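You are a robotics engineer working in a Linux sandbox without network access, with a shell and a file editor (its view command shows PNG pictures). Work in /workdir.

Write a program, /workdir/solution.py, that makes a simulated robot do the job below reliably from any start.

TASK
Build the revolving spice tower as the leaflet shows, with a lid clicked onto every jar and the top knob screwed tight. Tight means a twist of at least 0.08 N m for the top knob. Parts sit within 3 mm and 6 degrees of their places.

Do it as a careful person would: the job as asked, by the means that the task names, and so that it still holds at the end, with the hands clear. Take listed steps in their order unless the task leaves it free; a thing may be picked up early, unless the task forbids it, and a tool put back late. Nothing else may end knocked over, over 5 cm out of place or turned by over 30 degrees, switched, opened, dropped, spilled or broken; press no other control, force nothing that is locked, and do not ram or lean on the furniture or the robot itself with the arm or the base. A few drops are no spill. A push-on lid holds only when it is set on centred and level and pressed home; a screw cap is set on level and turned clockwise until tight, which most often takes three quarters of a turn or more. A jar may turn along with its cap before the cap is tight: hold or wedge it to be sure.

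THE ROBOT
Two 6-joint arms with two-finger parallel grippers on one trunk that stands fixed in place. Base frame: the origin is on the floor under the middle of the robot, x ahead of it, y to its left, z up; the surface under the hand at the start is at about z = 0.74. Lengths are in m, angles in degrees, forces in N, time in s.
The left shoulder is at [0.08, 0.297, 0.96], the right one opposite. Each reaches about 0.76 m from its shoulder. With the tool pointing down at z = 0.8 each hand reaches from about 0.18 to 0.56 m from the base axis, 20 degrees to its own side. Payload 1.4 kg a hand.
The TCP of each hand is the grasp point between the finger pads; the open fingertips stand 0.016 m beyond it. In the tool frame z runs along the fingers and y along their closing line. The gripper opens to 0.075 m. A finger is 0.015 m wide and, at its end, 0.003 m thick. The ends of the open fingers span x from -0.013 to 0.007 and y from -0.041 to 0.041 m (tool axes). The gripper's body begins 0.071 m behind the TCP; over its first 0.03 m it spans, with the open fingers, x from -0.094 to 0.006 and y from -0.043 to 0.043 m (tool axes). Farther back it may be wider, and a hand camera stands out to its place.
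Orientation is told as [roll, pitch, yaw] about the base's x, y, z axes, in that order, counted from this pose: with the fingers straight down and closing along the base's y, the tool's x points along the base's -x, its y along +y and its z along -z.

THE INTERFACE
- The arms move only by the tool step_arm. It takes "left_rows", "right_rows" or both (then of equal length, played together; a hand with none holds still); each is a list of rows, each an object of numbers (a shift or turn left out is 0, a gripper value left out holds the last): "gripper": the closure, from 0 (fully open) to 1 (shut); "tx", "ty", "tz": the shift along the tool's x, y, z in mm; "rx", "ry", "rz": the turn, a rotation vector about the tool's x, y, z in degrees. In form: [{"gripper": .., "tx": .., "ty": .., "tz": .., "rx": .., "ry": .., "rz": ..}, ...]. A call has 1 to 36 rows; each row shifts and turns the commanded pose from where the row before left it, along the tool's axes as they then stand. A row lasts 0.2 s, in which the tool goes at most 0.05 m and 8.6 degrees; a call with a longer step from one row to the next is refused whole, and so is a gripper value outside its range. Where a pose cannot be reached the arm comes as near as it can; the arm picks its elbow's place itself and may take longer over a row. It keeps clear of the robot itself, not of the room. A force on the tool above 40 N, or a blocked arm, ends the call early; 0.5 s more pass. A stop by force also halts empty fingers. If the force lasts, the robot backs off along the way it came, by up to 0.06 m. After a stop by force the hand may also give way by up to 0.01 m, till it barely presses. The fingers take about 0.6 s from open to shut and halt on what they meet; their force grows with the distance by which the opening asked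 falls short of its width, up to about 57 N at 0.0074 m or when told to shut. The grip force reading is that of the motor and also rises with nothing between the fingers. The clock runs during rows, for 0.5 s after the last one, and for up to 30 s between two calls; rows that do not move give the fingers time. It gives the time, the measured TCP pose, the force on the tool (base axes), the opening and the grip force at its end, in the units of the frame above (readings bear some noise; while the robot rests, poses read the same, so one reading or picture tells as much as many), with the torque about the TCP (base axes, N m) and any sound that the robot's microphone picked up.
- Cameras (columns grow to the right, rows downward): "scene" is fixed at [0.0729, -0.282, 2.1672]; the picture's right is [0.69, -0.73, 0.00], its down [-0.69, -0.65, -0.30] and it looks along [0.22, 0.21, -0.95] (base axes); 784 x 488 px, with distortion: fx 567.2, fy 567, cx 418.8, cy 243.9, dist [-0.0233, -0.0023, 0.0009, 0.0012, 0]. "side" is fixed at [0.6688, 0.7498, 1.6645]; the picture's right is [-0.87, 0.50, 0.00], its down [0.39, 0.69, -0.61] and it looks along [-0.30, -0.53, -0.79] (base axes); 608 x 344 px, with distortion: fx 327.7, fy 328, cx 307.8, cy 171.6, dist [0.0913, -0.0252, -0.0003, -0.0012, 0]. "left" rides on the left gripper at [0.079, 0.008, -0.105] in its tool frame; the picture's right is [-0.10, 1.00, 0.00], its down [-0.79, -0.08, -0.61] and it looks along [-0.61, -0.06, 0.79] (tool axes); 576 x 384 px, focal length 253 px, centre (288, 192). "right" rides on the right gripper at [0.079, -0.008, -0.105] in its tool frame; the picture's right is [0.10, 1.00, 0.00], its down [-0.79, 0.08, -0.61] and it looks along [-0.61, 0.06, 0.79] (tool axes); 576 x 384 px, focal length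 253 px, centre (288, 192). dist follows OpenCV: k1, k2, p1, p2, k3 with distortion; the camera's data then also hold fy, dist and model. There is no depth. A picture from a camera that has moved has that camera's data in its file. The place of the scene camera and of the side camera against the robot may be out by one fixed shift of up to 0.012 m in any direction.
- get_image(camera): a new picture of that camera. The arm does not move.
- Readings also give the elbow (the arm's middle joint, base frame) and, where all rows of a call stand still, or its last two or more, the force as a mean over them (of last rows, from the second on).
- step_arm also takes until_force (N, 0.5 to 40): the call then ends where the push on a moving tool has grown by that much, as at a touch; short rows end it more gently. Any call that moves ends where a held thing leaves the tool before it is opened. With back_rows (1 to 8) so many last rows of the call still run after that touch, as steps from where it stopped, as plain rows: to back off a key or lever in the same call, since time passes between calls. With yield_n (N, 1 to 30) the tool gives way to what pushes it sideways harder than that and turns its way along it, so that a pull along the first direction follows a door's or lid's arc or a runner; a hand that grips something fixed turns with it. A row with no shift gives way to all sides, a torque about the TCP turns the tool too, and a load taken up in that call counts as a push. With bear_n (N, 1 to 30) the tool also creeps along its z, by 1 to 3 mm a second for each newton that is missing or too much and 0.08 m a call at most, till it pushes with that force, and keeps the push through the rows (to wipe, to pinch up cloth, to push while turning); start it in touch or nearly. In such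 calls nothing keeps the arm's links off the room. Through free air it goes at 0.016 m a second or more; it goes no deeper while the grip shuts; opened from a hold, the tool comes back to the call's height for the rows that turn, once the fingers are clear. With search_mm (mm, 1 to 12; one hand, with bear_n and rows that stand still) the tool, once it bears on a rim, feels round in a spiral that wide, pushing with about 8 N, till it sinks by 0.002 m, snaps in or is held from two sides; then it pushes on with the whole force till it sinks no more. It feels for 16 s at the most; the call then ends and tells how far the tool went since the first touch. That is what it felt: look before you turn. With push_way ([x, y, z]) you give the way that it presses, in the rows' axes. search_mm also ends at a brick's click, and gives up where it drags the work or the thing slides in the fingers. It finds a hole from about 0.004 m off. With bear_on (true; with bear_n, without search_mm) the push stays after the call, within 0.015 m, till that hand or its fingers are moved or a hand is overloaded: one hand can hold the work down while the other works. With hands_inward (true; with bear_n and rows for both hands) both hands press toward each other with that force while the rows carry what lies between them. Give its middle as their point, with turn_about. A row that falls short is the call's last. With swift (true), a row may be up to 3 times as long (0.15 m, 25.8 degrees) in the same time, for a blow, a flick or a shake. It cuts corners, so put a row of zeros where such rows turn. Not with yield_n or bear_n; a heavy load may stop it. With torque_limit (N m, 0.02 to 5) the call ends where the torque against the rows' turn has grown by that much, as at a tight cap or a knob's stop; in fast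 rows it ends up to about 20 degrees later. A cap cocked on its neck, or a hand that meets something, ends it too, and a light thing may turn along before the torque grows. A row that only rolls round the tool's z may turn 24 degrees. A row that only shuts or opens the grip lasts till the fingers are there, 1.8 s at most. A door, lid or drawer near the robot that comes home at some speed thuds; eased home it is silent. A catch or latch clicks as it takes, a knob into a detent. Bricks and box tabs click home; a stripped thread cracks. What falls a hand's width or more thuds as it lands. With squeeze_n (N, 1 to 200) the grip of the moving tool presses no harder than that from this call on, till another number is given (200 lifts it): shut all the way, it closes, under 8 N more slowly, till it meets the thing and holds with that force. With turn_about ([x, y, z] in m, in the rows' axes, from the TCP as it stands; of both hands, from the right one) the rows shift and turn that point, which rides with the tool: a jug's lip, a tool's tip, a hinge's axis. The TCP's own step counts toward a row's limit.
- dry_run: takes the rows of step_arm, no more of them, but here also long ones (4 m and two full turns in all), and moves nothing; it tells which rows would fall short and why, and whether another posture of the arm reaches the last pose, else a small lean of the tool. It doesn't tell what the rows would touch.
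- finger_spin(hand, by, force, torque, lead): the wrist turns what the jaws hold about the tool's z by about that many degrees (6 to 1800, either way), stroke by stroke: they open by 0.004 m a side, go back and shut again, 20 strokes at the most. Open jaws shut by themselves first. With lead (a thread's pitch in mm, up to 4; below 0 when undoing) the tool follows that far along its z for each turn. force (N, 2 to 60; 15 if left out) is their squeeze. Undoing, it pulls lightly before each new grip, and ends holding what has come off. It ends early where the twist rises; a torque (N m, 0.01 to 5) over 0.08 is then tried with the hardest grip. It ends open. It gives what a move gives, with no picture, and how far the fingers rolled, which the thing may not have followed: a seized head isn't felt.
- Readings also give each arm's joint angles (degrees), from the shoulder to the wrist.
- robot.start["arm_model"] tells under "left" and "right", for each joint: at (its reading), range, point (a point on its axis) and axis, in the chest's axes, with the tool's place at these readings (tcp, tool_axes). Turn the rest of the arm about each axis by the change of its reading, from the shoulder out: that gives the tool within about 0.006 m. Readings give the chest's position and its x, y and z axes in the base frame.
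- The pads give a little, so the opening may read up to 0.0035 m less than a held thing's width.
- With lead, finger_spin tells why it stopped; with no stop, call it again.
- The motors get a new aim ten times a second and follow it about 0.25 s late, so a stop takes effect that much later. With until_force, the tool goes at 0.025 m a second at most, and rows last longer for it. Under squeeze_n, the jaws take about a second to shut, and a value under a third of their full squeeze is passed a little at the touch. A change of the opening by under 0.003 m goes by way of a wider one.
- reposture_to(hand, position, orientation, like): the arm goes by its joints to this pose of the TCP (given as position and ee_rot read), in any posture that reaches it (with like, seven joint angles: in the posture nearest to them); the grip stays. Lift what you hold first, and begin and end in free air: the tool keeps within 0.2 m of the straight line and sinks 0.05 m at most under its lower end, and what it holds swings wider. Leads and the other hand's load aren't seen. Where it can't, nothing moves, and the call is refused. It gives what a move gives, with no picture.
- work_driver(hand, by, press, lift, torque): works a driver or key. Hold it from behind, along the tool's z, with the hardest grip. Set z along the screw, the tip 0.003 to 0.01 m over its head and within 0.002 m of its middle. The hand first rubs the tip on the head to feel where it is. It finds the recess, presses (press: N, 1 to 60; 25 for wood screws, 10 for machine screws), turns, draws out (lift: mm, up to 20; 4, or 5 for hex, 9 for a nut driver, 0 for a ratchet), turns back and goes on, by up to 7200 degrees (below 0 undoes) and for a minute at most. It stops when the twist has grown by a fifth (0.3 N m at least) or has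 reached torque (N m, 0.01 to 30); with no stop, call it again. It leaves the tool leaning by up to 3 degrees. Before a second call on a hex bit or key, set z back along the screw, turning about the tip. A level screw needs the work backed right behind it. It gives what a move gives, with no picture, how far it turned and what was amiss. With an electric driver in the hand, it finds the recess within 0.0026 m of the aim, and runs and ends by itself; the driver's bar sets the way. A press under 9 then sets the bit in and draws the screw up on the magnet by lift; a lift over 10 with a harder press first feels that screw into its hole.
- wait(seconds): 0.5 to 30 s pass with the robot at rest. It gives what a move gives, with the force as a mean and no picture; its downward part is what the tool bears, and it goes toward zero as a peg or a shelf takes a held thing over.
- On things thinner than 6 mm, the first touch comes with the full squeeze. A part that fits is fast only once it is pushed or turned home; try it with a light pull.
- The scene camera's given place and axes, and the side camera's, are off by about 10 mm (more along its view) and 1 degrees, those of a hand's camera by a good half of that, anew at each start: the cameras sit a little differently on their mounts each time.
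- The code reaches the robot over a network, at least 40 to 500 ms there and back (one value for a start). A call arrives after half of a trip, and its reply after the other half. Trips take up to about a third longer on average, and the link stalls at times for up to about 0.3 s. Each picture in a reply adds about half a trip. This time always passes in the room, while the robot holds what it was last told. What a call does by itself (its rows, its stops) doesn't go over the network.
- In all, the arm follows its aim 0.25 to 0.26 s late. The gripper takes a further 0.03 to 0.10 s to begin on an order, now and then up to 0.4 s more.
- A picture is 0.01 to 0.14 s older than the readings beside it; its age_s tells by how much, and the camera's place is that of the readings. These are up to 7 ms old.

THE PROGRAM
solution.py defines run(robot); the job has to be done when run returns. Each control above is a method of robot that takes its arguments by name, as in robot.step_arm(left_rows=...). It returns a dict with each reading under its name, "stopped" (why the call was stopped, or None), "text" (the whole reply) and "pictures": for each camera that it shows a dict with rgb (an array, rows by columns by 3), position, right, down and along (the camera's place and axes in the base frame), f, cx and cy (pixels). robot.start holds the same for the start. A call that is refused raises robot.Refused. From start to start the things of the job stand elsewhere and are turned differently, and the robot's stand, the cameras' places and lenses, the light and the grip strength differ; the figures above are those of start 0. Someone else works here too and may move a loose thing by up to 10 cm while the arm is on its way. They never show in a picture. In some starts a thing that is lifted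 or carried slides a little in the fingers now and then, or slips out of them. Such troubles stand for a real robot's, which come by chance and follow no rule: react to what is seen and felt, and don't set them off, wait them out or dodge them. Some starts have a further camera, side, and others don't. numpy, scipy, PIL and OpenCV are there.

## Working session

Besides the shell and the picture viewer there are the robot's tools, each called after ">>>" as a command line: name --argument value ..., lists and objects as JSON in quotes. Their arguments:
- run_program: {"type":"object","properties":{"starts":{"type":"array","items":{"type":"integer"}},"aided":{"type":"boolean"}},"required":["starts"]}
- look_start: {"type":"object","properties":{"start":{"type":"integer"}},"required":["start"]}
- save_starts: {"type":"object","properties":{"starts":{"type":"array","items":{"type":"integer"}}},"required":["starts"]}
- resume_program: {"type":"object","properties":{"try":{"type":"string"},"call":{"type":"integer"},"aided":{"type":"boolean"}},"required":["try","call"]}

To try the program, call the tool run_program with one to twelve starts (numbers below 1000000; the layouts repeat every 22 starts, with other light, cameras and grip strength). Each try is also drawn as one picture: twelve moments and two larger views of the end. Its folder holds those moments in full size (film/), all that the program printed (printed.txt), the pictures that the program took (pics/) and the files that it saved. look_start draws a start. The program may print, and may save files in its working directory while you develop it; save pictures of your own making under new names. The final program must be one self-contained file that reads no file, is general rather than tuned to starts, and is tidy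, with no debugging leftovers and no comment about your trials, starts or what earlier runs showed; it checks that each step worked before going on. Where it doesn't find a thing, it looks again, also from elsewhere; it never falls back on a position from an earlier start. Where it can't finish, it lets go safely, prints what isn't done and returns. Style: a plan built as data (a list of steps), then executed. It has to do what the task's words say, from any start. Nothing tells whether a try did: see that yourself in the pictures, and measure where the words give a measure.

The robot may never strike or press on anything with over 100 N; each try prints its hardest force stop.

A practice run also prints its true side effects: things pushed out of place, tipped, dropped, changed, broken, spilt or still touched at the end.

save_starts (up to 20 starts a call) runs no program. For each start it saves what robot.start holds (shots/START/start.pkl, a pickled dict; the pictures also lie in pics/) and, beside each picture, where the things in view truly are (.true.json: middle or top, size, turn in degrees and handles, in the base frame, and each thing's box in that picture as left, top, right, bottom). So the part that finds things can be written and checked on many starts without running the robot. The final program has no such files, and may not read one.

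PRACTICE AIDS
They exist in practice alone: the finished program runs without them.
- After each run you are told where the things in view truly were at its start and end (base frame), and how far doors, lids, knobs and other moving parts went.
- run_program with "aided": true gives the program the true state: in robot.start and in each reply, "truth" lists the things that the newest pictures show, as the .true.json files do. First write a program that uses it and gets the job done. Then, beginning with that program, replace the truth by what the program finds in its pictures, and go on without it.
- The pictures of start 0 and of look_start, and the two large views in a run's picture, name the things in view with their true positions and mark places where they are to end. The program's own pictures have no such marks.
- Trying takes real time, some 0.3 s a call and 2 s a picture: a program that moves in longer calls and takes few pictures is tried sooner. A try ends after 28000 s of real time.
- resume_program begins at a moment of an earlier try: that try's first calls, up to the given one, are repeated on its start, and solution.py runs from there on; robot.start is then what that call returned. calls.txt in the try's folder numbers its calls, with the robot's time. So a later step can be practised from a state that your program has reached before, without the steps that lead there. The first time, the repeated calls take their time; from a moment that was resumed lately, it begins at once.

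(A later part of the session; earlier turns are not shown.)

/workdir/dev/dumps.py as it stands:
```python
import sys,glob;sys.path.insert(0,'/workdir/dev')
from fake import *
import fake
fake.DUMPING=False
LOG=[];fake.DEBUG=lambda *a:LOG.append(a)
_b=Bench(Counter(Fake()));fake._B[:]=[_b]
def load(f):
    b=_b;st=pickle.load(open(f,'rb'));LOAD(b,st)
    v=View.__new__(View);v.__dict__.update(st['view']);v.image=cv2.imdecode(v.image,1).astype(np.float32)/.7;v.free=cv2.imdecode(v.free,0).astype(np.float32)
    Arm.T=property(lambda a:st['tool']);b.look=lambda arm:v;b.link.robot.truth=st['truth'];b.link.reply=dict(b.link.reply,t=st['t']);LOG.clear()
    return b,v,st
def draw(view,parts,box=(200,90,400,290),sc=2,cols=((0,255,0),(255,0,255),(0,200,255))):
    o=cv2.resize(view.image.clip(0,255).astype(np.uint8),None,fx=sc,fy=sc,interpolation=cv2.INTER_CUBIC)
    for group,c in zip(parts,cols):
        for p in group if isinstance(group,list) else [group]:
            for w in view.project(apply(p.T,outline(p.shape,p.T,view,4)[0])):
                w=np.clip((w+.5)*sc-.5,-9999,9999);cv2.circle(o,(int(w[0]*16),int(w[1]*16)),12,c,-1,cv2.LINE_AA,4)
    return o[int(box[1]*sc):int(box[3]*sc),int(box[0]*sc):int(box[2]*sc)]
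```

```bash
cd /workdir; cat src/tower.py src/shapes.py src/space.py; cat dev/dbg.py dev/main.py dev/mk.sh
```

```text
# ---------------------------------------------------------------- the tower

POCKET_FLOOR, POCKET_DEPTH, LID_DEPTH = 0.004, 0.011, 0.0075
ROD_SHOULDER, ROD_TOP = 0.168, 0.178
ROD_SEATS = {LARGE_CAROUSEL: 0.018, SPACER: 0.048, SMALL_CAROUSEL: 0.103, KNOB: ROD_SHOULDER}
JARS = {LARGE_LID: LARGE_JAR, SMALL_LID: SMALL_JAR}


class Tower:
    """What is built so far, taken as one body that turns with its top carousel."""

    def __init__(self, bench):
        self.bench, self.confirmed = bench, False

    def built(self, *shapes):
        return [part for part in self.bench.parts if part.seat is not None and (not shapes or part.shape in shapes)]

    @property
    def foot(self):
        return self.built(FOOT)[0]

    @property
    def tier(self):
        return max(self.built(FOOT, LARGE_CAROUSEL, SMALL_CAROUSEL), key=lambda part: part.seat[2, 3])

    @property
    def riders(self):
        """The jars and lids of the top carousel."""
        floor = self.tier.seat[2, 3]
        return [part for part in self.built(*JARS, *JARS.values()) if part.seat[2, 3] > floor]

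    def found(self):
        """Takes the foot, where it stands, for the tower's first part."""
        if self.bench.missing():
            self.bench.search()
        if not self.bench.loose(FOOT):
            raise Trouble("the foot is not to be seen")
        self.bench.loose(FOOT)[0].seat = np.eye(4)

    def stand(self, T):
        for part in self.built():
            part.T = T @ part.seat

    def add(self, part, seat):
        """Books a part as built in; a carousel keeps the turn that it has."""
        spin = upright(inverse(self.foot.T) @ part.T)[:3, :3] if len(part.shape.pockets) else seat[:3, :3]
        part.seat = pose(spin, seat[:3, 3])
        self.stand(self.foot.T)
        self.confirmed = False

    def free_seats(self, shape):
        """The poses on the foot where such a part is still wanted; off the rod, x points to the rod."""
        if shape in ROD_SEATS:
            return [pose(None, UP * ROD_SEATS[shape])]
        if shape in JARS:
            seats = [shifted(jar.seat, UP * (jar.shape.height - LID_DEPTH)) for jar in self.built(JARS[shape])]
        else:
            seats = [self.tier.seat @ pose(rot_z(math.atan2(-y, -x)), (x, y, POCKET_FLOOR))
                     for x, y in self.tier.shape.pockets[:, :2]]
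        return [seat for seat in seats if all(np.abs(seat - part.seat)[:3, 3].max() > 0.01 for part in self.built(shape))]

    def angle(self, place, arm):
        """The angle about the rod from where an arm's shoulder is to a place."""
        x, y, _ = place - self.foot.place
        return wrapped(math.atan2(-y, -x) - bearing(arm.hand, self.foot.place))

    def nearest_seat(self, shape, arm):
        """The free seat that faces an arm most, and the turn of the carousel that it still needs, if any."""
        turn, seat = min(((-self.angle(apply(self.foot.T, seat[:3, 3]), arm), seat) for seat in self.free_seats(shape)),
                         key=lambda option: abs(option[0]))
        return seat, turn if self.riders and shape not in ROD_SEATS and abs(turn) > math.radians(20) else 0.0

    def likeness(self, view, parts, shifts=np.zeros((1, 3))):
        weights = [math.sqrt(len(open_edges(view, part, self.bench.parts)[0])) + 1e-6 for part in parts]
        return np.average([match(part, [view], self.bench.parts, shifts) for part in parts], 0, weights)

    def see(self, view, span=0.009, swing=12):
        """Corrects the tower's place and turn by a view, if that shows it plainly, and tells whether it does.

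        It is sought within span metres and swing degrees; the bare rod tells only how far aside it stands.
        """
        DUMP(self.bench, "tower", view)
        foot, before, others = self.foot, self.foot.T, self.bench.parts
        borne = [part for part in (self.tier, *self.riders) if part is not foot]
        broad = sum((np.hypot(*(apply(part.seat, open_edges(view, part, others)[0])[:, :2].T)) > 0.02).sum()
                    for part in (foot, *borne)) > 60
        turning = broad and bool(borne)
        axes = rot_z(math.atan2(*(foot.place - view.eye)[1::-1]))
        shifts = np.unique(level_shifts(span, max(0.0015, span / 40)) * (broad, 1, 1), axis=0) @ axes.T
        level = pose(upright(foot.T)[:3, :3], (*self.tier.place[:2], self.bench.site.ground(foot.place)))
        guesses = []
        for turn in np.radians(np.arange(-swing, swing + 1, 4) if turning else [0]):
            self.stand(level @ pose(rot_z(turn)))
            scores = self.likeness(view, [foot, *borne], shifts) - 0.03 * np.linalg.norm(shifts, axis=1) / span
            guesses.append((scores.max() - 0.05 * abs(turn), shifted(foot.T, shifts[scores.argmax()])))
        self.stand(max(guesses, key=lambda guess: guess[0])[1])
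        slack = (0.003, 0.003, 0.001, 0.003, 0.003, 0.1 if turning else FIRM) if broad else (FIRM, 0.003, 0.001, FIRM, FIRM, FIRM)
        fit_pose(foot, [view], others, slack, (5, 4, 3, 2.5), pose(axes, self.tier.place), borne)
        self.stand(foot.T)
        score = self.likeness(view, [foot, *borne])[0]
        DEBUG("tower" if broad else "rod", score, (difference(foot.T, before).reshape(2, 3) @ axes * [[1e3], [57.3]]).ravel().round(1)[[0, 1, 2, 5]])
        if score < .45: SNAP(view, [foot, *borne], "tower")
        if score < FAINT:
            self.stand(before)
        return score >= FAINT

    def confirm(self, view):
        """Makes sure of the tower's place by a view or, failing that, from overhead with the arms out of the way."""
        if not self.see(view) and not self.confirmed:
            self.bench.park()
            view = self.bench.look_down()
            self.see(view, 0.12, 0)
            self.see(view, swing=44)
            self.confirmed = True
            raise Trouble("the tower did not show where it was")

    def check(self, part, view, felt):
        """Gives up a part that does not show in its seat, unless it was felt there and turns up nowhere else."""
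        bench, rises = self.bench, range(-2, 10 if part.shape is KNOB else 5)
        score = match(part, [view], bench.parts, grid([-1, 0, 1], [-1, 0, 1], rises) * MM).max()
        DEBUG("placed", part.shape.name, score, felt)
        SNAP(view, [part], "placed " + part.shape.name)
        if score > (FAINT if felt else PLAIN):
            return
        if felt:
            bench.traces.append(part.place)
            bench.search(part.shape)
            if bench.lack(part.shape) >= 0:
                return
        bench.forget(part)
        raise Trouble(f"the {part.shape.name} has not stayed in its place")

    def sweep(self, arm, turn, extra):
        """The stop for shut fingertips that lead the top carousel round by its plate, between two pockets."""
        tier, back = self.tier, pose(None, (-0.025, 0, 0.04))
        tips = [Grasp(shifted(tip.T, (0.011 - tier.shape.radius, 0, POCKET_FLOOR)))
                for tip in touches() if abs(tip.T[2, 1]) < 0.01 and tip.T[0, 2] > 0.45]
        turns = [pose(rot_z(angle)) for angle in np.linspace(0, turn, 3 + int(abs(turn) / 0.1))]
        return Stop(arm, self.bench.space(tier, *self.riders), tier.T, tips, [(0, T) for T in (back, *turns, turns[-1] @ back)],
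                    np.where(np.abs(np.cos(2 * SPIN_ANGLES)) > 0.01, np.inf, extra))

    def revolve(self, turn):
        """Turns the top carousel by this angle, or by as much of it as one sweep can."""
        bench = self.bench
        swings = {float(np.clip(turn, -limit, limit)) for limit in np.radians([110, 60, 35])}
        reach = easiest([self.sweep(arm, swing, 0.6 * (arm is not bench.out) - 2 * abs(swing))
                         for arm in bench.arms.values() for swing in swings])
        if reach is None:
            raise Trouble("no arm can turn the carousel")
        arm, (above, *poses, clear) = reach.arm, reach.poses
        DEBUG("revolve", arm.hand, math.degrees(turn), math.degrees(difference(poses[-1], poses[0])[5]), LEAN(above))
        bench.go(arm, arm.joints(above))
        arm.fingers(FULL_GAP)
        before = self.foot.T
        self.confirm(bench.look(arm))
        arm.fingers(0)
        poses = [shifted(T, self.foot.place - before[:3, 3]) for T in poses]
        arm.glide(poses[0], 0.005)
        arm.follow([arm.joints(T) for T in (poses[0], *poses)], down=2)
        DEBUG("swept", (difference(arm.T, poses[-1])[:3] @ level_axes(arm.T) * 1e3).round(1))
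        arm.bear()
        self.stand(poses[-1] @ inverse(poses[0]) @ self.foot.T)
        arm.glide(clear)
        arm.fingers(FULL_GAP)
        self.see(bench.look(arm), swing=32)

# ---------------------------------------------------------------- the parts

TABLE_Z, MAT_Z = 0.74, 0.749
MM = 0.001
GREY = np.array([1, 1, 1], np.float32) / 3
TINTS = {"brown": (0.5, -0.8, -0.2), "cream": (0.3, 0.4, 0.3), "glass": (0.2, 0.3, 0.5),
         "red": (0.7, -0.7, 0), "yellow": (0.2, 0.6, -0.7), "mat": (-0.7, 0, 0.7)}


class Shape:
    """A kind of part as upright tubes (x, y, outer radius, inner radius, bottom, top), given in mm.

    tint is the mix of red, green and blue in which it stands out; it has its colour up to the height
    painted. glints are the rings (radius, height) that shine on a clear part.
    """

    def __init__(self, name, colour, count, tubes, glints=(), painted=1000):
        self.name, self.colour, self.count = name, colour, count
        self.tint = np.array(TINTS[colour], np.float32)
        self.tubes, self.glints, self.painted = np.array(tubes) * MM, np.array(glints) * MM, painted * MM
        self.radius = self.tubes[:, 2].max()
        self.height = self.tubes[:, 5].max()
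        self.base, self.crown = self.tubes[0, 2], self.tubes[self.tubes[:, 5].argmax(), 2]
        self.flip = pose(rot_y(math.pi), UP * self.height)
        self.pockets = self.tubes[np.abs(self.tubes[:, :2]).sum(1) > 0]


def pockets(at, outer, inner, bottom, top):
    return [(at * x, at * y, outer, inner, bottom, top) for x, y in ((1, 0), (0, 1), (-1, 0), (0, -1))]


FOOT = Shape("foot", "brown", 1, [(0, 0, 70, 0, 4.3, 8), (0, 0, 5.5, 0, 18, 168), (0, 0, 3, 0, 168, 178)], painted=9)
LARGE_CAROUSEL = Shape("large carousel", "brown", 1,
                       [(0, 0, 73, 0, 0.6, 3.7), (0, 0, 12, 5.8, 3.7, 30)] + pockets(46, 25.7, 22.7, 3.8, 15))
SMALL_CAROUSEL = Shape("small carousel", "cream", 1,
                       [(0, 0, 65, 0, 2, 3.7), (0, 0, 12, 5.9, 3.7, 62)] + pockets(42, 21.7, 18.7, 3.7, 15), painted=0)
LARGE_JAR = Shape("large jar", "glass", 4, [(0, 0, 22, 0, 1.3, 46.5), (0, 0, 20, 18.2, 46.5, 55)],
                  glints=[(19.1, 55), (20.8, 46.6)], painted=0)
SMALL_JAR = Shape("small jar", "glass", 4, [(0, 0, 18, 0, 1.3, 37.5), (0, 0, 16, 14.2, 37.5, 46)],
                  glints=[(15.1, 46), (16.8, 37.6)], painted=0)
LARGE_LID = Shape("red lid", "red", 4, [(0, 0, 23, 0, 1.1, 12.5)])
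SMALL_LID = Shape("yellow lid", "yellow", 4, [(0, 0, 19, 0, 1.1, 12.5)])
SPACER = Shape("spacer tube", "cream", 1, [(0, 0, 11, 6.2, 1.3, 55)], painted=0)
KNOB = Shape("top knob", "brown", 1, [(0, 0, 10, 0, 0, 14), (0, 0, 16, 0, 14, 25.6)], painted=0)
SHAPES = [FOOT, LARGE_CAROUSEL, SMALL_CAROUSEL, LARGE_LID, SMALL_LID, KNOB, SPACER, LARGE_JAR, SMALL_JAR]


class Part:
    """A part and its best known pose; the origin is the middle of its underside.

    Once it is built in, seat is its pose on the tower's foot; fast tells that it has clicked on or is tight.
    """

    def __init__(self, shape, T):
        self.shape, self.T = shape, T
        self.seat, self.fast = None, False

    @property
    def place(self):
        return self.T[:3, 3]

    @property
    def axis(self):
        return self.T[:3, 2]

    @property
    def middle(self):
        return self.place + self.axis * self.shape.height / 2

    @property
    def top(self):
        return self.place + self.axis * self.shape.height

    def readings(self):
        """The poses that the part may be taken to have: either end of a lying tube may be its top."""
        ends = 2 if self.shape is SPACER and self.axis[2] < 0.7 else 1
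        return [self.T, self.T @ self.shape.flip][:ends]

    def edges(self, view):
        return outline(self.shape, self.T, view) + (self.shape.tint,)

    def in_sight(self, view):
        ring = self.middle + self.shape.radius * np.array([(1, 0, 0), (-1, 0, 0), (0, 1, 0), (0, -1, 0)])
        return view.shows(view.project(np.vstack([ring, self.place, self.middle]))).any()

# ---------------------------------------------------------------- keeping clear

JOINT_MARGIN, ELBOW_RESERVE = math.radians(3), np.radians([0, 0, 8, 0, 0, 0])
CHEST_CORNER, SHOULDER_RADIUS, SHOULDER_TOP = np.array([0.171, 0.435, 0.863]), 0.068, 1.025


def finger_balls():
    """Balls (x, y, z, radius) that fill a finger whose inner face is at y = 0."""
    balls = []
    for z in (14.5, 11, 7, 3, -2, -7, -13, -20, -28, -37, -47, -58):
        radius = np.interp(z, (-52, -16, -8, 14), (25, 10, 7, 3)) / 2
        back = np.interp(z, (-70, 12, 16), (-88, -9, -5))
        xs = np.linspace(back + radius, 6 - radius, int((6 - back) / max(1.3 * radius, 4)) + 1)
        balls += [(x, radius, z, radius) for x in xs]
    return np.array(balls) * MM


FINGER_BALLS = finger_balls()
PALM_BALLS = MM * np.vstack([grid(np.linspace(-87, -1, 10), np.linspace(-36, 36, 9), [-71], [7]),
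                             grid([-74, -44, -14], [-25, 0, 25], [-92], [20]), grid([-44], [0], [-125, -166], [42])])
CAMERA_BALLS = MM * np.vstack([grid([89], [-4, 8, 20], [-121], [11.5]), grid([70], [0, 16], [-107], [17]),
                               np.linspace((50, 6, -107, 18), (0, 0, -110, 12), 4)])


def part_balls(shape):
    """Points on a part's outside, as balls without size."""
    rings = [(x, y, outer, z) for x, y, outer, _, bottom, top in shape.tubes
             for z in np.linspace(bottom, top, 2 + int((top - bottom) / 0.015))]
    return np.array([(x + r * math.cos(a), y + r * math.sin(a), z, 0) for x, y, r, z in rings
                     for a in np.linspace(0, 2 * np.pi, 8 + int(r / 0.003), endpoint=False)])


def moved_balls(T, balls):
    return np.hstack([apply(T, balls[:, :3]), balls[:, 3:]])


def hand_balls(hand, gap):
    finger = FINGER_BALLS + (0, gap / 2, 0, 0)
    return np.vstack([finger, finger * (1, -1, 1, 1), PALM_BALLS, CAMERA_BALLS * (1, SIDE[hand], 1, 1)])


def room_from_chest(hand, q, balls):
    """How far the hand is from where the robot itself would halt it."""
    x, y, z = apply(chain(hand, q)[0], balls[:, :3]).T
    box = np.array([x, np.abs(y), z]) - CHEST_CORNER[:, None]
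    column = np.array([np.hypot(x - 0.065, np.abs(y) - 0.3) - SHOULDER_RADIUS, z - SHOULDER_TOP])
    return min((np.linalg.norm(np.maximum(beyond, 0), axis=0) - balls[:, 3]).min() for beyond in (box, column))


def distance_to(part, points):
    local = apply(inverse(part.T), points)[:, None]
    x, y, outer, inner, bottom, top = part.shape.tubes.T
    radial = np.hypot(local[..., 0] - x, local[..., 1] - y)
    aside = np.maximum(radial - outer, np.where(inner > 0, inner, -1) - radial)
    above = np.maximum(local[..., 2] - top, bottom - local[..., 2])
    return (np.hypot(np.maximum(aside, 0), np.maximum(above, 0)) + np.minimum(np.maximum(aside, above), 0)).min(1)


class Space:
    """The room that the table, the leaflet and these parts leave to an arm."""

    def __init__(self, site, parts):
        self.site, self.parts = site, list(parts)
        self.middles = np.array([part.middle for part in self.parts]).reshape(-1, 3)
        self.sizes = np.array([math.hypot(part.shape.radius, part.shape.height / 2) for part in self.parts])

    def headroom(self, balls):
        """The least distance from the balls to the table and the mat."""
        points = balls[:, :3]
        distances = [np.where(inside > 0, points[:, 2] - level, np.hypot(inside, np.maximum(points[:, 2] - level, 0)))
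                     for inside, level in ((self.site.behind_front(points), TABLE_Z), (self.site.mat.depth(points), MAT_Z))]
        return (np.minimum(*distances) - balls[:, 3]).min()

    def room(self, balls, enough=0.04):
        """The least distance from the balls to the leaflet and the parts."""
        points, radii = balls[:, :3], balls[:, 3]
        x, y, z = apply(inverse(self.site.leaflet), points).T
        back, height = LEAFLET_PROFILE[1]
        distances = [np.max([(z * back - x * height) / math.hypot(back, height), -x, np.abs(y) - LEAFLET_HALF, z - height], 0)]
        low, high = (points - radii[:, None]).min(0), (points + radii[:, None]).max(0)
        near = np.linalg.norm(self.middles - self.middles.clip(low, high), axis=1) < self.sizes + enough
        distances += [distance_to(self.parts[k], points) for k in np.nonzero(near)[0]]
        return min(enough, (np.min(distances, 0) - radii).min())

    def body(self, arm, q, balls):
        """The hand's balls and those of the forearm, where they are at these joint angles."""
        values = arm.calibration.values
        joints = apply(arm.calibration.seat(*values), chain(arm.hand, q + values[:6])[1])
        forearm = np.hstack([np.linspace(joints[2], joints[3], 6), np.full((6, 1), 0.042)])
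        return np.vstack([moved_balls(arm.calibration.tool(q), balls), forearm])

    def clearance(self, arm, q, balls):
        body = self.body(arm, q, balls)
        return min(self.room(body), self.headroom(body), room_from_chest(arm.hand, q, balls) + 0.005)

    def route(self, arm, goal, balls, margin=0.025):
        """Joint angles through which the arm gets to the goal without touching anything."""
        ends = [arm.q, goal]
        nodes = ends + [q for end in ends for q in retreats(arm.hand, end) if self.clearance(arm, q, balls) > margin]
        room = [min(margin, self.clearance(arm, q, balls) - 0.003) for q in ends] + [margin] * len(nodes)
        lengths = np.array([[np.linalg.norm((a - b) * (5, 4, 4, 2.5, 2, 1)) + 0.5 for a in nodes] for b in nodes])
        clear = set()
        while True:
            previous = dijkstra(lengths, indices=0, return_predecessors=True)[1]
            if previous[1] < 0:
                raise Trouble(f"there is no free way for the {arm.hand} arm")
            way = [1]
            while way[0]:
                way.insert(0, previous[way[0]])
            for i, j in (leg for leg in zip(way, way[1:]) if leg not in clear):
                shares = np.linspace(0, 1, 3 + int(lengths[i, j] / 0.2))[1:-1]
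                needed = np.minimum(margin, np.minimum(room[i] + 0.02 * shares * lengths[i, j],
                                                       room[j] + 0.02 * (1 - shares) * lengths[i, j]))
                if any(self.clearance(arm, nodes[i] + share * (nodes[j] - nodes[i]), balls) < need
                       for share, need in zip(shares, needed)):
                    lengths[i, j] = lengths[j, i] = 0
                    break
                clear.add((i, j))
            else:
                return [nodes[k] for k in way[1:]]


def retreats(hand, q):
    """Joint angles with the tool raised, or drawn toward the shoulder, from where it is at q."""
    T = chain(hand, q)[0]
    inward = unit((shoulder(hand) - T[:3, 3]) * (1, 1, 0))
    poses = (shifted(T, UP * up + inward * back) for up in (0.02, 0.05, 0.1, 0.16, 0.24) for back in (-0.05, 0, 0.06, 0.14))
    raised = [q - np.radians([turn, lift, 0, 0, 0, 0]) for lift, turn in ((12, 0), (25, 0), (25, 20), (25, -20), (45, 0))]
    return [q for q in [*(joint_angles(hand, T) for T in poses), *raised] if spare(q - ELBOW_RESERVE).min() > JOINT_MARGIN]

import pickle, os, time, traceback
from PIL import Image
np.set_printoptions(precision=2, suppress=True, linewidth=200)
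_B = []; CAP = [2700]
def DEBUG(*a):
    with open('log.txt', 'a') as f: print('%.0f' % _B[0].link.reply['t'] if _B else '', *[round(float(x),3) if isinstance(x,(float,np.floating)) else x for x in a], file=f)
def SAVE(bench, name, quiet=False, **more):
    st = dict(arms={h: dict(values=a.calibration.values, mount=a.calibration.mount, gains=a.gains, aim=a.aim, way=a.way, lag=a.lag.__dict__, command=a.command, width=a.width, hold=a.hold, held=bench.parts.index(a.held) if a.held else None) for h, a in bench.arms.items()},
              parts=[(p.shape.name, {k:v for k,v in p.__dict__.items() if k!='shape'}) for p in bench.parts], mat=bench.site.mat.T, site={k: v for k, v in bench.site.__dict__.items() if k != 'mat' and not (quiet and k == 'floor')},
              out=bench.out.hand if bench.out else None, overhead=bench.overhead.T, t=bench.link.reply['t'], q=[a.q for a in bench.arms.values()], n=bench.link.robot.n, traces=bench.traces, **more)
    pickle.dump(st, open(name + '.pkl', 'wb')); quiet or DEBUG('=== saved', name, 'call', bench.link.robot.n)
def LOAD(bench, st):
    bench.site = Site.__new__(Site); bench.site.__dict__.update(st['site']); bench.site.mat = Mat(st['mat'])
    bench.parts = []; bench.traces = st.get('traces', [])
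    for n, d in st['parts']:
        p = Part([s for s in SHAPES if s.name == n][0], None); p.__dict__.update(d); bench.parts.append(p)
    for h, d in st['arms'].items():
        a = bench.arms[h]; a.calibration.values, a.calibration.mount = d['values'], d['mount']
        a.gains, a.aim, a.way, a.hold, a.width = d['gains'], d['aim'], d['way'], d['hold'], d.get('width'); a.held = None if d['held'] is None else bench.parts[d['held']]
        a.lag.__dict__.update(d.get('lag', {})); a.command = d.get('command', chain(h, a.aim)[0])
    bench.out = bench.arms.get(st['out']); bench.overhead = View.__new__(View); bench.overhead.T = st['overhead']
def KEEP(bench, views):
    SAVE(bench, 'search%04.0f' % bench.link.reply['t'], views=[{**v.__dict__, 'image': v.image.astype(np.float16), 'free': v.free > .5} for v in views])
def LAG(arm, before):
    with open('lag.pkl', 'ab') as f: pickle.dump((arm.hand, before, arm.q, arm.aim, arm.way, arm.held.shape.name if arm.held else None, arm.lag.values.copy()), f)
def LEAN(T):
    z = T[:3, 2] @ level_axes(T); return round(math.degrees(math.atan2(z[0], -z[2])))
class Counter:
    def __init__(self, robot): self.r = robot; self.n = 0; self.start = robot.start; self.Refused = robot.Refused; self.truth=None
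    def __getattr__(self, k):
        def f(**kw):
            self.n += 1; r = getattr(self.r, k)(**kw)
            if r.get('t', 0) > CAP[0]: raise KeyError('time cap')
            self.truth = r.get('truth', self.truth)
            extra = {k: v for k, v in r.items() if k not in self.known and not k.startswith(('left', 'right', 'chest'))}
            if extra: DEBUG('EXTRA', extra)
            if k!='get_image' and not r['text'].startswith('t:'): DEBUG('TEXT', r['text'].split('\nt:')[0][:200])
            return r
        return f
    known = {'stops so far', 'taken', 'stopped', 'text', 't', 'truth', 'pictures'}
def TRUTH(bench, *names, near=None):
    bench.link.picture('scene')
    for t in bench.link.robot.truth or []:
        if any(n in t['name'] for n in names) and (near is None or np.linalg.norm(np.array(t['centre'][:2]) - near[:2]) < .1): DEBUG('  truth', t['name'], t['centre'], t['yaw'], t['tilt'], t['foot_top_z'])
def SNAP(view, parts, name):
    o = cv2.resize(view.image.clip(0, 255).astype(np.uint8), None, fx=2, fy=2, interpolation=cv2.INTER_CUBIC)
    for p in parts:
        for w in view.project(apply(p.T, outline(p.shape, p.T, view, 4)[0])):
            w = np.clip(w * 2 + .5, -9999, 9999); cv2.circle(o, (int(w[0] * 16), int(w[1] * 16)), 12, (0, 255, 0), -1, cv2.LINE_AA, 4)
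    Image.fromarray(o).save('s%04.0f_%s.jpg' % (_B[0].link.reply['t'], name.replace(' ', '_')), quality=88)
def DUMP(bench, kind, view, **more):
    if not DUMPING: return
    v = {**view.__dict__, 'image': cv2.imencode('.png', (view.image * .7).clip(0, 255).round().astype(np.uint8))[1], 'free': cv2.imencode('.png', (view.free > .5).astype(np.uint8))[1]}
    SAVE(bench, 'd%04.0f_%s' % (bench.link.reply['t'], kind), quiet=True, view=v, truth=bench.link.robot.truth, tool=bench.arms[view.camera].T if view.camera in bench.arms else None, **more)
DUMPING = True
def ERR(bench, part, arm):
    ts = [t for t in bench.link.robot.truth or [] if np.linalg.norm(np.array(t['centre']) - part.middle) < .02]
    if not ts: return ''
    t = min(ts, key=lambda t: np.linalg.norm(np.array(t['centre']) - part.middle))
    return 'err %s %.0f/%.0f' % (((np.array(t['centre']) - part.middle) @ level_axes(arm.T) * 1e3).round(), t['tilt'], math.degrees(math.acos(min(part.axis[2], 1))))

def RESUME(b):
    import glob
    _B.append(b);t=b.link.reply['t']
    if t>1:
        for f in sorted(glob.glob('/workdir/runs/*/p*.pkl'),reverse=True):
            st=pickle.load(open(f,'rb'))
            if 'q' in st and abs(st['t']-t)<40 and np.abs(np.array(st['q'])-[a.q for a in b.arms.values()]).max()<.004: break
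        else: raise ValueError('no state')
        LOAD(b,st);b.link.robot.n=st['n'];DEBUG('resumed',f,st['t'])
_run=run
def run(robot):
    if robot.start['t']>1: robot.start.setdefault('pictures',{}).update({h:robot.get_image(camera=h)['pictures'][h] for h in SIDE})
    try: _run(Counter(robot));DEBUG('END')
    except BaseException: DEBUG(traceback.format_exc())
cd /workdir; cat src/{kin,shapes,vision,calibration,survey,finder,arm,space,grasps,bench,tower,handling,job}.py dev/dbg.py dev/main.py "$@" > solution.py
```

```bash
cd /workdir; for r in runs/019_* runs/020_* runs/022_*; do echo $r; grep -E "plan top knob|^[0-9]+ knob |placed top knob" $r/log.txt | cut -c1-170; done 2>/dev/null; cat src/kin.py | sed -n 1,173p
```

```text
runs/019_start44
runs/019_start45
1542 plan top knob [0.29 0.3  0.74] [-0.  0.  1.] 2.938 [('right', 52, 52, 52)]
1596 knob -1.0 [3.2 1.  6.4] 1.117
1603 placed top knob 0.22 [0.6 1.7 1.5]
runs/019_start47
1348 plan top knob [0.22 0.13 0.74] [-0.  0.  1.] 4.046 [('right', 36, 36, 36)]
1368 plan top knob [0.22 0.13 0.74] [-0.  0.  1.] 4.192 [('right', 48, 48, 48)]
1405 knob -1.0 [ 1.9 -1.5  9.9] 3.437
1425 knob -3.0 [-0.7  1.6  9.6] 2.23
1445 knob 1.0 [ 3.4 -0.3  8.3] 2.236
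1452 placed top knob 0.208 [ 2.   3.3 -3.5]
runs/019_start48
runs/019_start54
1182 plan top knob [0.29 0.06 0.75] [0. 0. 1.] 2.574 [('left', 16, 16, 16)]
1226 knob -1.0 [2.4 1.1 5. ] 1.102
1232 placed top knob 0.652 [ 7.4 -7.7 -7. ]
runs/019_start58
runs/020_start48
runs/022_start101
runs/022_start102
runs/022_start90
1499 plan top knob [0.34 0.16 0.74] [0. 0. 1.] 2.911 [('left', 40, 40, 40)]
1538 knob -1.0 [ 0.4  1.6 10.9] 1.953
1560 knob -3.0 [0.4 1.  8. ] 4.351
1582 knob 1.0 [5.  2.7 6.9] 2.667
1590 placed top knob 0.702 True
runs/022_start93
1063 plan top knob [ 0.45 -0.12  0.75] [0. 0. 1.] 2.807 [('right', 40, 40, 40)]
1103 knob -1.0 [ 2.1 -0.1 10.4] 3.674
1122 knob -3.0 [-1.6 -0.1 10.7] 4.492
1142 knob 1.0 [ 2.1 -1.2  5.9] 0.412
1147 placed top knob 0.765 True
1608 placed top knob 0.608 True
runs/022_start94
1268 plan top knob [ 0.52 -0.22  0.75] [0. 0. 1.] 2.797 [('right', 36, 36, 37)]
1303 knob -1.0 [ 0.5 -0.3 10.5] 5.012
1324 knob -3.0 [-0.8  2.1  8.6] 2.955
1330 placed top knob 0.148 True
1348 plan top knob [0.42 0.01 0.75] [-0. -0.  1.] 2.803 [('right', 36, 36, 36)]
1396 plan top knob [0.41 0.01 0.75] [-0.  0.  1.] 2.804 [('right', 36, 36, 36)]
1435 plan top knob [0.41 0.02 0.75] [-0.  0.  1.] 2.804 [('right', 36, 36, 36)]
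1472 plan top knob [0.41 0.02 0.75] [-0.  0.  1.] 2.804 [('right', 36, 36, 36)]
1510 plan top knob [0.42 0.01 0.75] [0. 0. 1.] 2.804 [('right', 36, 36, 36)]
runs/022_start95
1160 plan top knob [ 0.42 -0.14  0.75] [ 0. -0.  1.] 2.799 [('left', 40, 40, 40)]
1209 knob -1.0 [-0.1  0.9 11.1] 4.977
1231 knob -3.0 [-2.   0.7 11.4] 3.846
1251 knob 1.0 [ 2.5 -1.2  6.8] 2.4
1257 placed top knob 0.619 True
import collections
import contextlib
import copy
import functools
import itertools
import math

import cv2
import numpy as np
from scipy.sparse.csgraph import dijkstra
from scipy.spatial.transform import Rotation

# ---------------------------------------------------------------- geometry

UP = np.array([0.0, 0.0, 1.0])
SIDE = {"left": 1.0, "right": -1.0}
UPPER_ARM, FOREARM, FOREARM_KINK = 0.264, math.hypot(0.245, 0.06), math.atan2(0.06, 0.245)
SHOULDER_OUT, WRIST_LINK, HAND_LENGTH, HAND_OFFSET = 0.02, 0.0741, 0.1662, 0.044
JOINT_LOW = np.radians([-148, -88, 18, -88, 2, -118])
JOINT_HIGH = np.radians([173, 118, 175, 88, 178, 118])


def unit(v):
    v = np.asarray(v, float)
    return v / (np.sqrt((v * v).sum(-1, keepdims=True)) + 1e-12)


def grid(*axes):
    """All combinations of the values on the axes, one to a row."""
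    return np.stack(np.meshgrid(*axes, indexing="ij"), -1).reshape(-1, len(axes))


def rot(vector):
    return cv2.Rodrigues(np.asarray(vector, float))[0]


def rotvec(matrix):
    return Rotation.from_matrix(matrix).as_rotvec()


def rot_x(a):
    c, s = math.cos(a), math.sin(a)
    return np.array([[1, 0, 0], [0, c, -s], [0, s, c]])


def rot_y(a):
    c, s = math.cos(a), math.sin(a)
    return np.array([[c, 0, s], [0, 1, 0], [-s, 0, c]])


def rot_z(a):
    c, s = math.cos(a), math.sin(a)
    return np.array([[c, -s, 0], [s, c, 0], [0, 0, 1]])


def pose(rotation=None, position=(0, 0, 0)):
    out = np.eye(4)
    if rotation is not None:
        out[:3, :3] = rotation
    out[:3, 3] = position
    return out


def inverse(T):
    return pose(T[:3, :3].T, -T[:3, :3].T @ T[:3, 3])


def apply(T, points):
    return np.asarray(points) @ T[:3, :3].T + T[:3, 3]


def shifted(T, shift):
    return pose(T[:3, :3], T[:3, 3] + shift)


def nudged(T, twist):
    """T shifted, and turned about its own origin, along the base axes."""
    return pose(rot(twist[3:]) @ T[:3, :3], T[:3, 3] + twist[:3])


def turned(T, point, turn):
    """T turned by a rotation vector about a point."""
    return shifted(pose(rot(turn)) @ shifted(T, -point), point)


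def wrapped(angle):
    return (angle + math.pi) % (2 * math.pi) - math.pi


def difference(A, B):
    """The twist that nudges B onto A."""
    return np.r_[A[:3, 3] - B[:3, 3], rotvec(A[:3, :3] @ B[:3, :3].T)]


def tool_pose(position, heading, lean):
    """Fingers closing on a level line, leaning forward from straight down."""
    return pose(rot_z(heading) @ rot_y(math.pi - lean), position)


def shoulder(hand):
    return np.array([0.06, 0.3 * SIDE[hand], 0.96])


def bearing(hand, position):
    d = np.asarray(position)[:2] - shoulder(hand)[:2]
    return math.atan2(d[1], d[0])


def chain(hand, q):
    """The tool pose, and a point and the axis of every joint."""
    s = SIDE[hand]
    R1 = rot_z(-s * q[0])
    p1 = shoulder(hand)
    p2 = p1 + SHOULDER_OUT * R1[:, 0]
    a = q[1] + q[2] - FOREARM_KINK
    p3 = p2 + UPPER_ARM * (math.sin(q[1]) * R1[:, 0] + math.cos(q[1]) * UP)
    p4 = p3 + FOREARM * (math.sin(a) * R1[:, 0] + math.cos(a) * UP)
    R4 = R1 @ rot_y(q[1] + q[2] + q[3])
    p5 = p4 + WRIST_LINK * R4[:, 2]
    R5 = R4 @ rot_x(-s * (q[4] - math.pi / 2))
    R6 = R5 @ rot_z(-s * q[5])
    tool = pose(R6, p5 + HAND_LENGTH * R6[:, 2] + HAND_OFFSET * R6[:, 0])
    axes = [-s * UP, R1[:, 1], R1[:, 1], R1[:, 1], -s * R4[:, 0], -s * R5[:, 2]]
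    return tool, np.array([p1, p2, p3, p4, p5, p5]), np.array(axes)


def jacobian(hand, q):
    tool, points, axes = chain(hand, q)
    return np.vstack([np.cross(axes, tool[:3, 3] - points).T, axes.T])


def joint_angles(hand, T):
    """The joint angles for a tool pose, or for an array of them, whatever the joints' ranges."""
    s = SIDE[hand]
    x_axis, y_axis, z_axis, position = np.moveaxis(T[..., :3, :], (-1, -2), (0, 1))
    x, y, z = position - HAND_LENGTH * z_axis - HAND_OFFSET * x_axis
    x, y, z = (value - origin for value, origin in zip((x, y, z), shoulder(hand)))
    azimuth = np.arctan2(y, x)
    cos, sin = np.cos(azimuth), np.sin(azimuth)
    x_aside, y_aside, z_aside = (cos * axis[1] - sin * axis[0] for axis in (x_axis, y_axis, z_axis))
    pitch = np.arctan2(cos * z_axis[0] + sin * z_axis[1], z_axis[2]) % (2 * np.pi)
    out, up = np.hypot(x, y) - SHOULDER_OUT - WRIST_LINK * np.sin(pitch), z - WRIST_LINK * np.cos(pitch)
    cos_elbow = (out * out + up * up - UPPER_ARM ** 2 - FOREARM ** 2) / (2 * UPPER_ARM * FOREARM)
    elbow = np.arccos(np.clip(cos_elbow, -1, 1)) - (cos_elbow > 1)
    lift = np.arctan2(out, up) - np.arctan2(FOREARM * np.sin(elbow), UPPER_ARM + FOREARM * cos_elbow)
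    elbow = elbow + FOREARM_KINK
    return np.stack([-s * azimuth, lift, elbow, pitch - lift - elbow, np.pi / 2 + s * np.arcsin(np.clip(z_aside, -1, 1)),
                     -s * np.arctan2(x_aside, y_aside)], -1)


def spare(q):
    """How far each joint is from the nearer end of its range."""
    return np.minimum(q - JOINT_LOW, JOINT_HIGH - q)


def solve_joints(hand, T, margin=0.0):
    """Joint angles for a tool pose, or None where it is out of reach."""
    q = joint_angles(hand, T)
    return q if spare(q).min() > margin else None


def read_pose(reply, hand):
    turn = Rotation.from_euler("xyz", reply[hand + "_ee_rot"], degrees=True).as_matrix()
    return pose(turn @ rot_y(math.pi), reply[hand + "_position"])


def read_joints(reply, hand):
    """The motors' angles, made finer than their rounding by the tool reading."""
    q = np.radians(np.delete(reply[hand + "_joint angles"], 2))
    weight = np.array([1 / 0.00015] * 3 + [1 / 0.0015] * 3)
    J = jacobian(hand, q) * weight[:, None]
    miss = difference(read_pose(reply, hand), chain(hand, q)[0]) * weight
    return q + np.linalg.solve(J.T @ J + np.eye(6) / 0.0007 ** 2, J.T @ miss)
```

```bash
cd /workdir; cat dev/exp8.py; cat dev/far3.py; cat dev/ed.py; ls dev; ls /tmp/sv_* 
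```

```text
def execute(tower, step):
    if step is not PLAN[0]: return
    bench=tower.bench; CAP[0]=480
    if not bench.parts: bench.survey(); tower.found()
    far=lambda p:min(np.linalg.norm((p.place-shoulder(h))[:2]) for h in SIDE)
    for k in range(5):
      try:
        lid=max(bench.loose(LARGE_LID)+bench.loose(SMALL_LID),key=far); DEBUG('far',far(lid),lid.place)
        reach=easiest([Stop(arm,bench.space(lid),lid.T,grasps(lid.shape),straight_up(lid.shape),np.array([[g.cost] for g in grasps(lid.shape)])) for arm in bench.arms.values()])
        if reach and k:
            DEBUG('pick',LEAN(reach.T),reach.grasp.cost); pick(bench,lid,reach); raise KeyError
        draw_near(bench,lid); bench.search()
      except Trouble as t: DEBUG('TROUBLE',t)
    raise Trouble('done')
from dumps import *
from dumps import _b as b
for f in sys.argv[1:]:
    LOAD(b,pickle.load(open('/tmp/sv_%s.pkl'%f,'rb')))
    b.parts=[p for p in b.parts if p.shape not in(LARGE_JAR,LARGE_CAROUSEL)]
    far=lambda p:min(np.linalg.norm((p.place-shoulder(h))[:2]) for h in SIDE)
    part=max(b.loose(LARGE_LID)+b.loose(SMALL_LID),key=far);arm=b.arms['left' if part.place[1]>0 else 'right']
    for k in range(6):
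        t=time.time();r=easiest(list(shoves(b,part)))
        g=easiest([Stop(arm,b.space(part),part.T,grasps(part.shape),straight_up(part.shape))])
        print(f,round(far(part),3),part.place*1e3,round(time.time()-t,1),g and (LEAN(g.T),g.grasp.cost),end=' ')
        if not r or g: print();break
        st=(r.poses[1]-r.T)[:3,3]
        print(np.degrees(arm.joints(r.T)).round(),(apply(r.T,(0,0,.016))-r.place[:3,3])@rot_z(bearing(arm.hand,part.place))*1e3,round(math.degrees(math.acos(-r.T[2,2]))),st*1e3)
        part.T=shifted(part.T,st*.9)
def sub(f,*pairs):
    f=f if '/' in f else '/workdir/src/'+f+'.py';s=open(f).read()
    for a,b in pairs:
        assert s.count(a)==1,(f,s.count(a),a); s=s.replace(a,b)
    open(f,'w').write(s)
def span(f,a,b,new):
    f=f if '/' in f else '/workdir/src/'+f+'.py';s=open(f).read();assert s.count(a)==1,(f,s.count(a),a);i=s.index(a);j=s.index(b,i+1) if b else len(s)
    open(f,'w').write(s[:i]+new+s[j:])
ba0.py
ba1.py
ba_1.pkl
ba_3.pkl
ba_6.pkl
ba_9.pkl
body.py
col1.py
dbg.py
dumps.py
ed.py
exp1.py
exp2.py
exp3.py
exp4.py
exp5.py
exp6.py
exp7.py
exp8.py
f1.py
f2.py
f3.py
f4.py
f5.py
f6.py
f7.py
f8.py
fake.py
far1.py
far2.py
far3.py
far4.py
far5.py
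ga.py
gripfit.py
h1.py
h2.py
h3.py
h4.py
h5.py
h6.py
h7.py
h8.py
h9.py
hk.py
id1.py
k1.py
km.py
km2.py
leaf.png
lg.sh
lib.py
m0.png
m1.png
main.py
mk.sh
mounts.pkl
pl.py
poses.pkl
s1.py
s2.py
s3.py
s3.sh
se.py
sn.py
st.py
summ.py
summ2.py
sv.py
sv2.py
sv3.py
sv4.py
sv5.py
t1.py
t2.py
t3.py
t4.py
t5.py
tk.py
top.py
tr.sh
util.py
v.png
v1.png
v2.png
/tmp/sv_018_start23.pkl
/tmp/sv_018_start26.pkl
/tmp/sv_018_start32.pkl
/tmp/sv_018_start36.pkl
/tmp/sv_019_start45.pkl
/tmp/sv_019_start48.pkl
/tmp/sv_019_start54.pkl
/tmp/sv_019_start58.pkl
/tmp/sv_021_start41.pkl
/tmp/sv_021_start42.pkl
/tmp/sv_021_start53.pkl
/tmp/sv_021_start58.pkl
/tmp/sv_021_start70.pkl
/tmp/sv_021_start80.pkl
```

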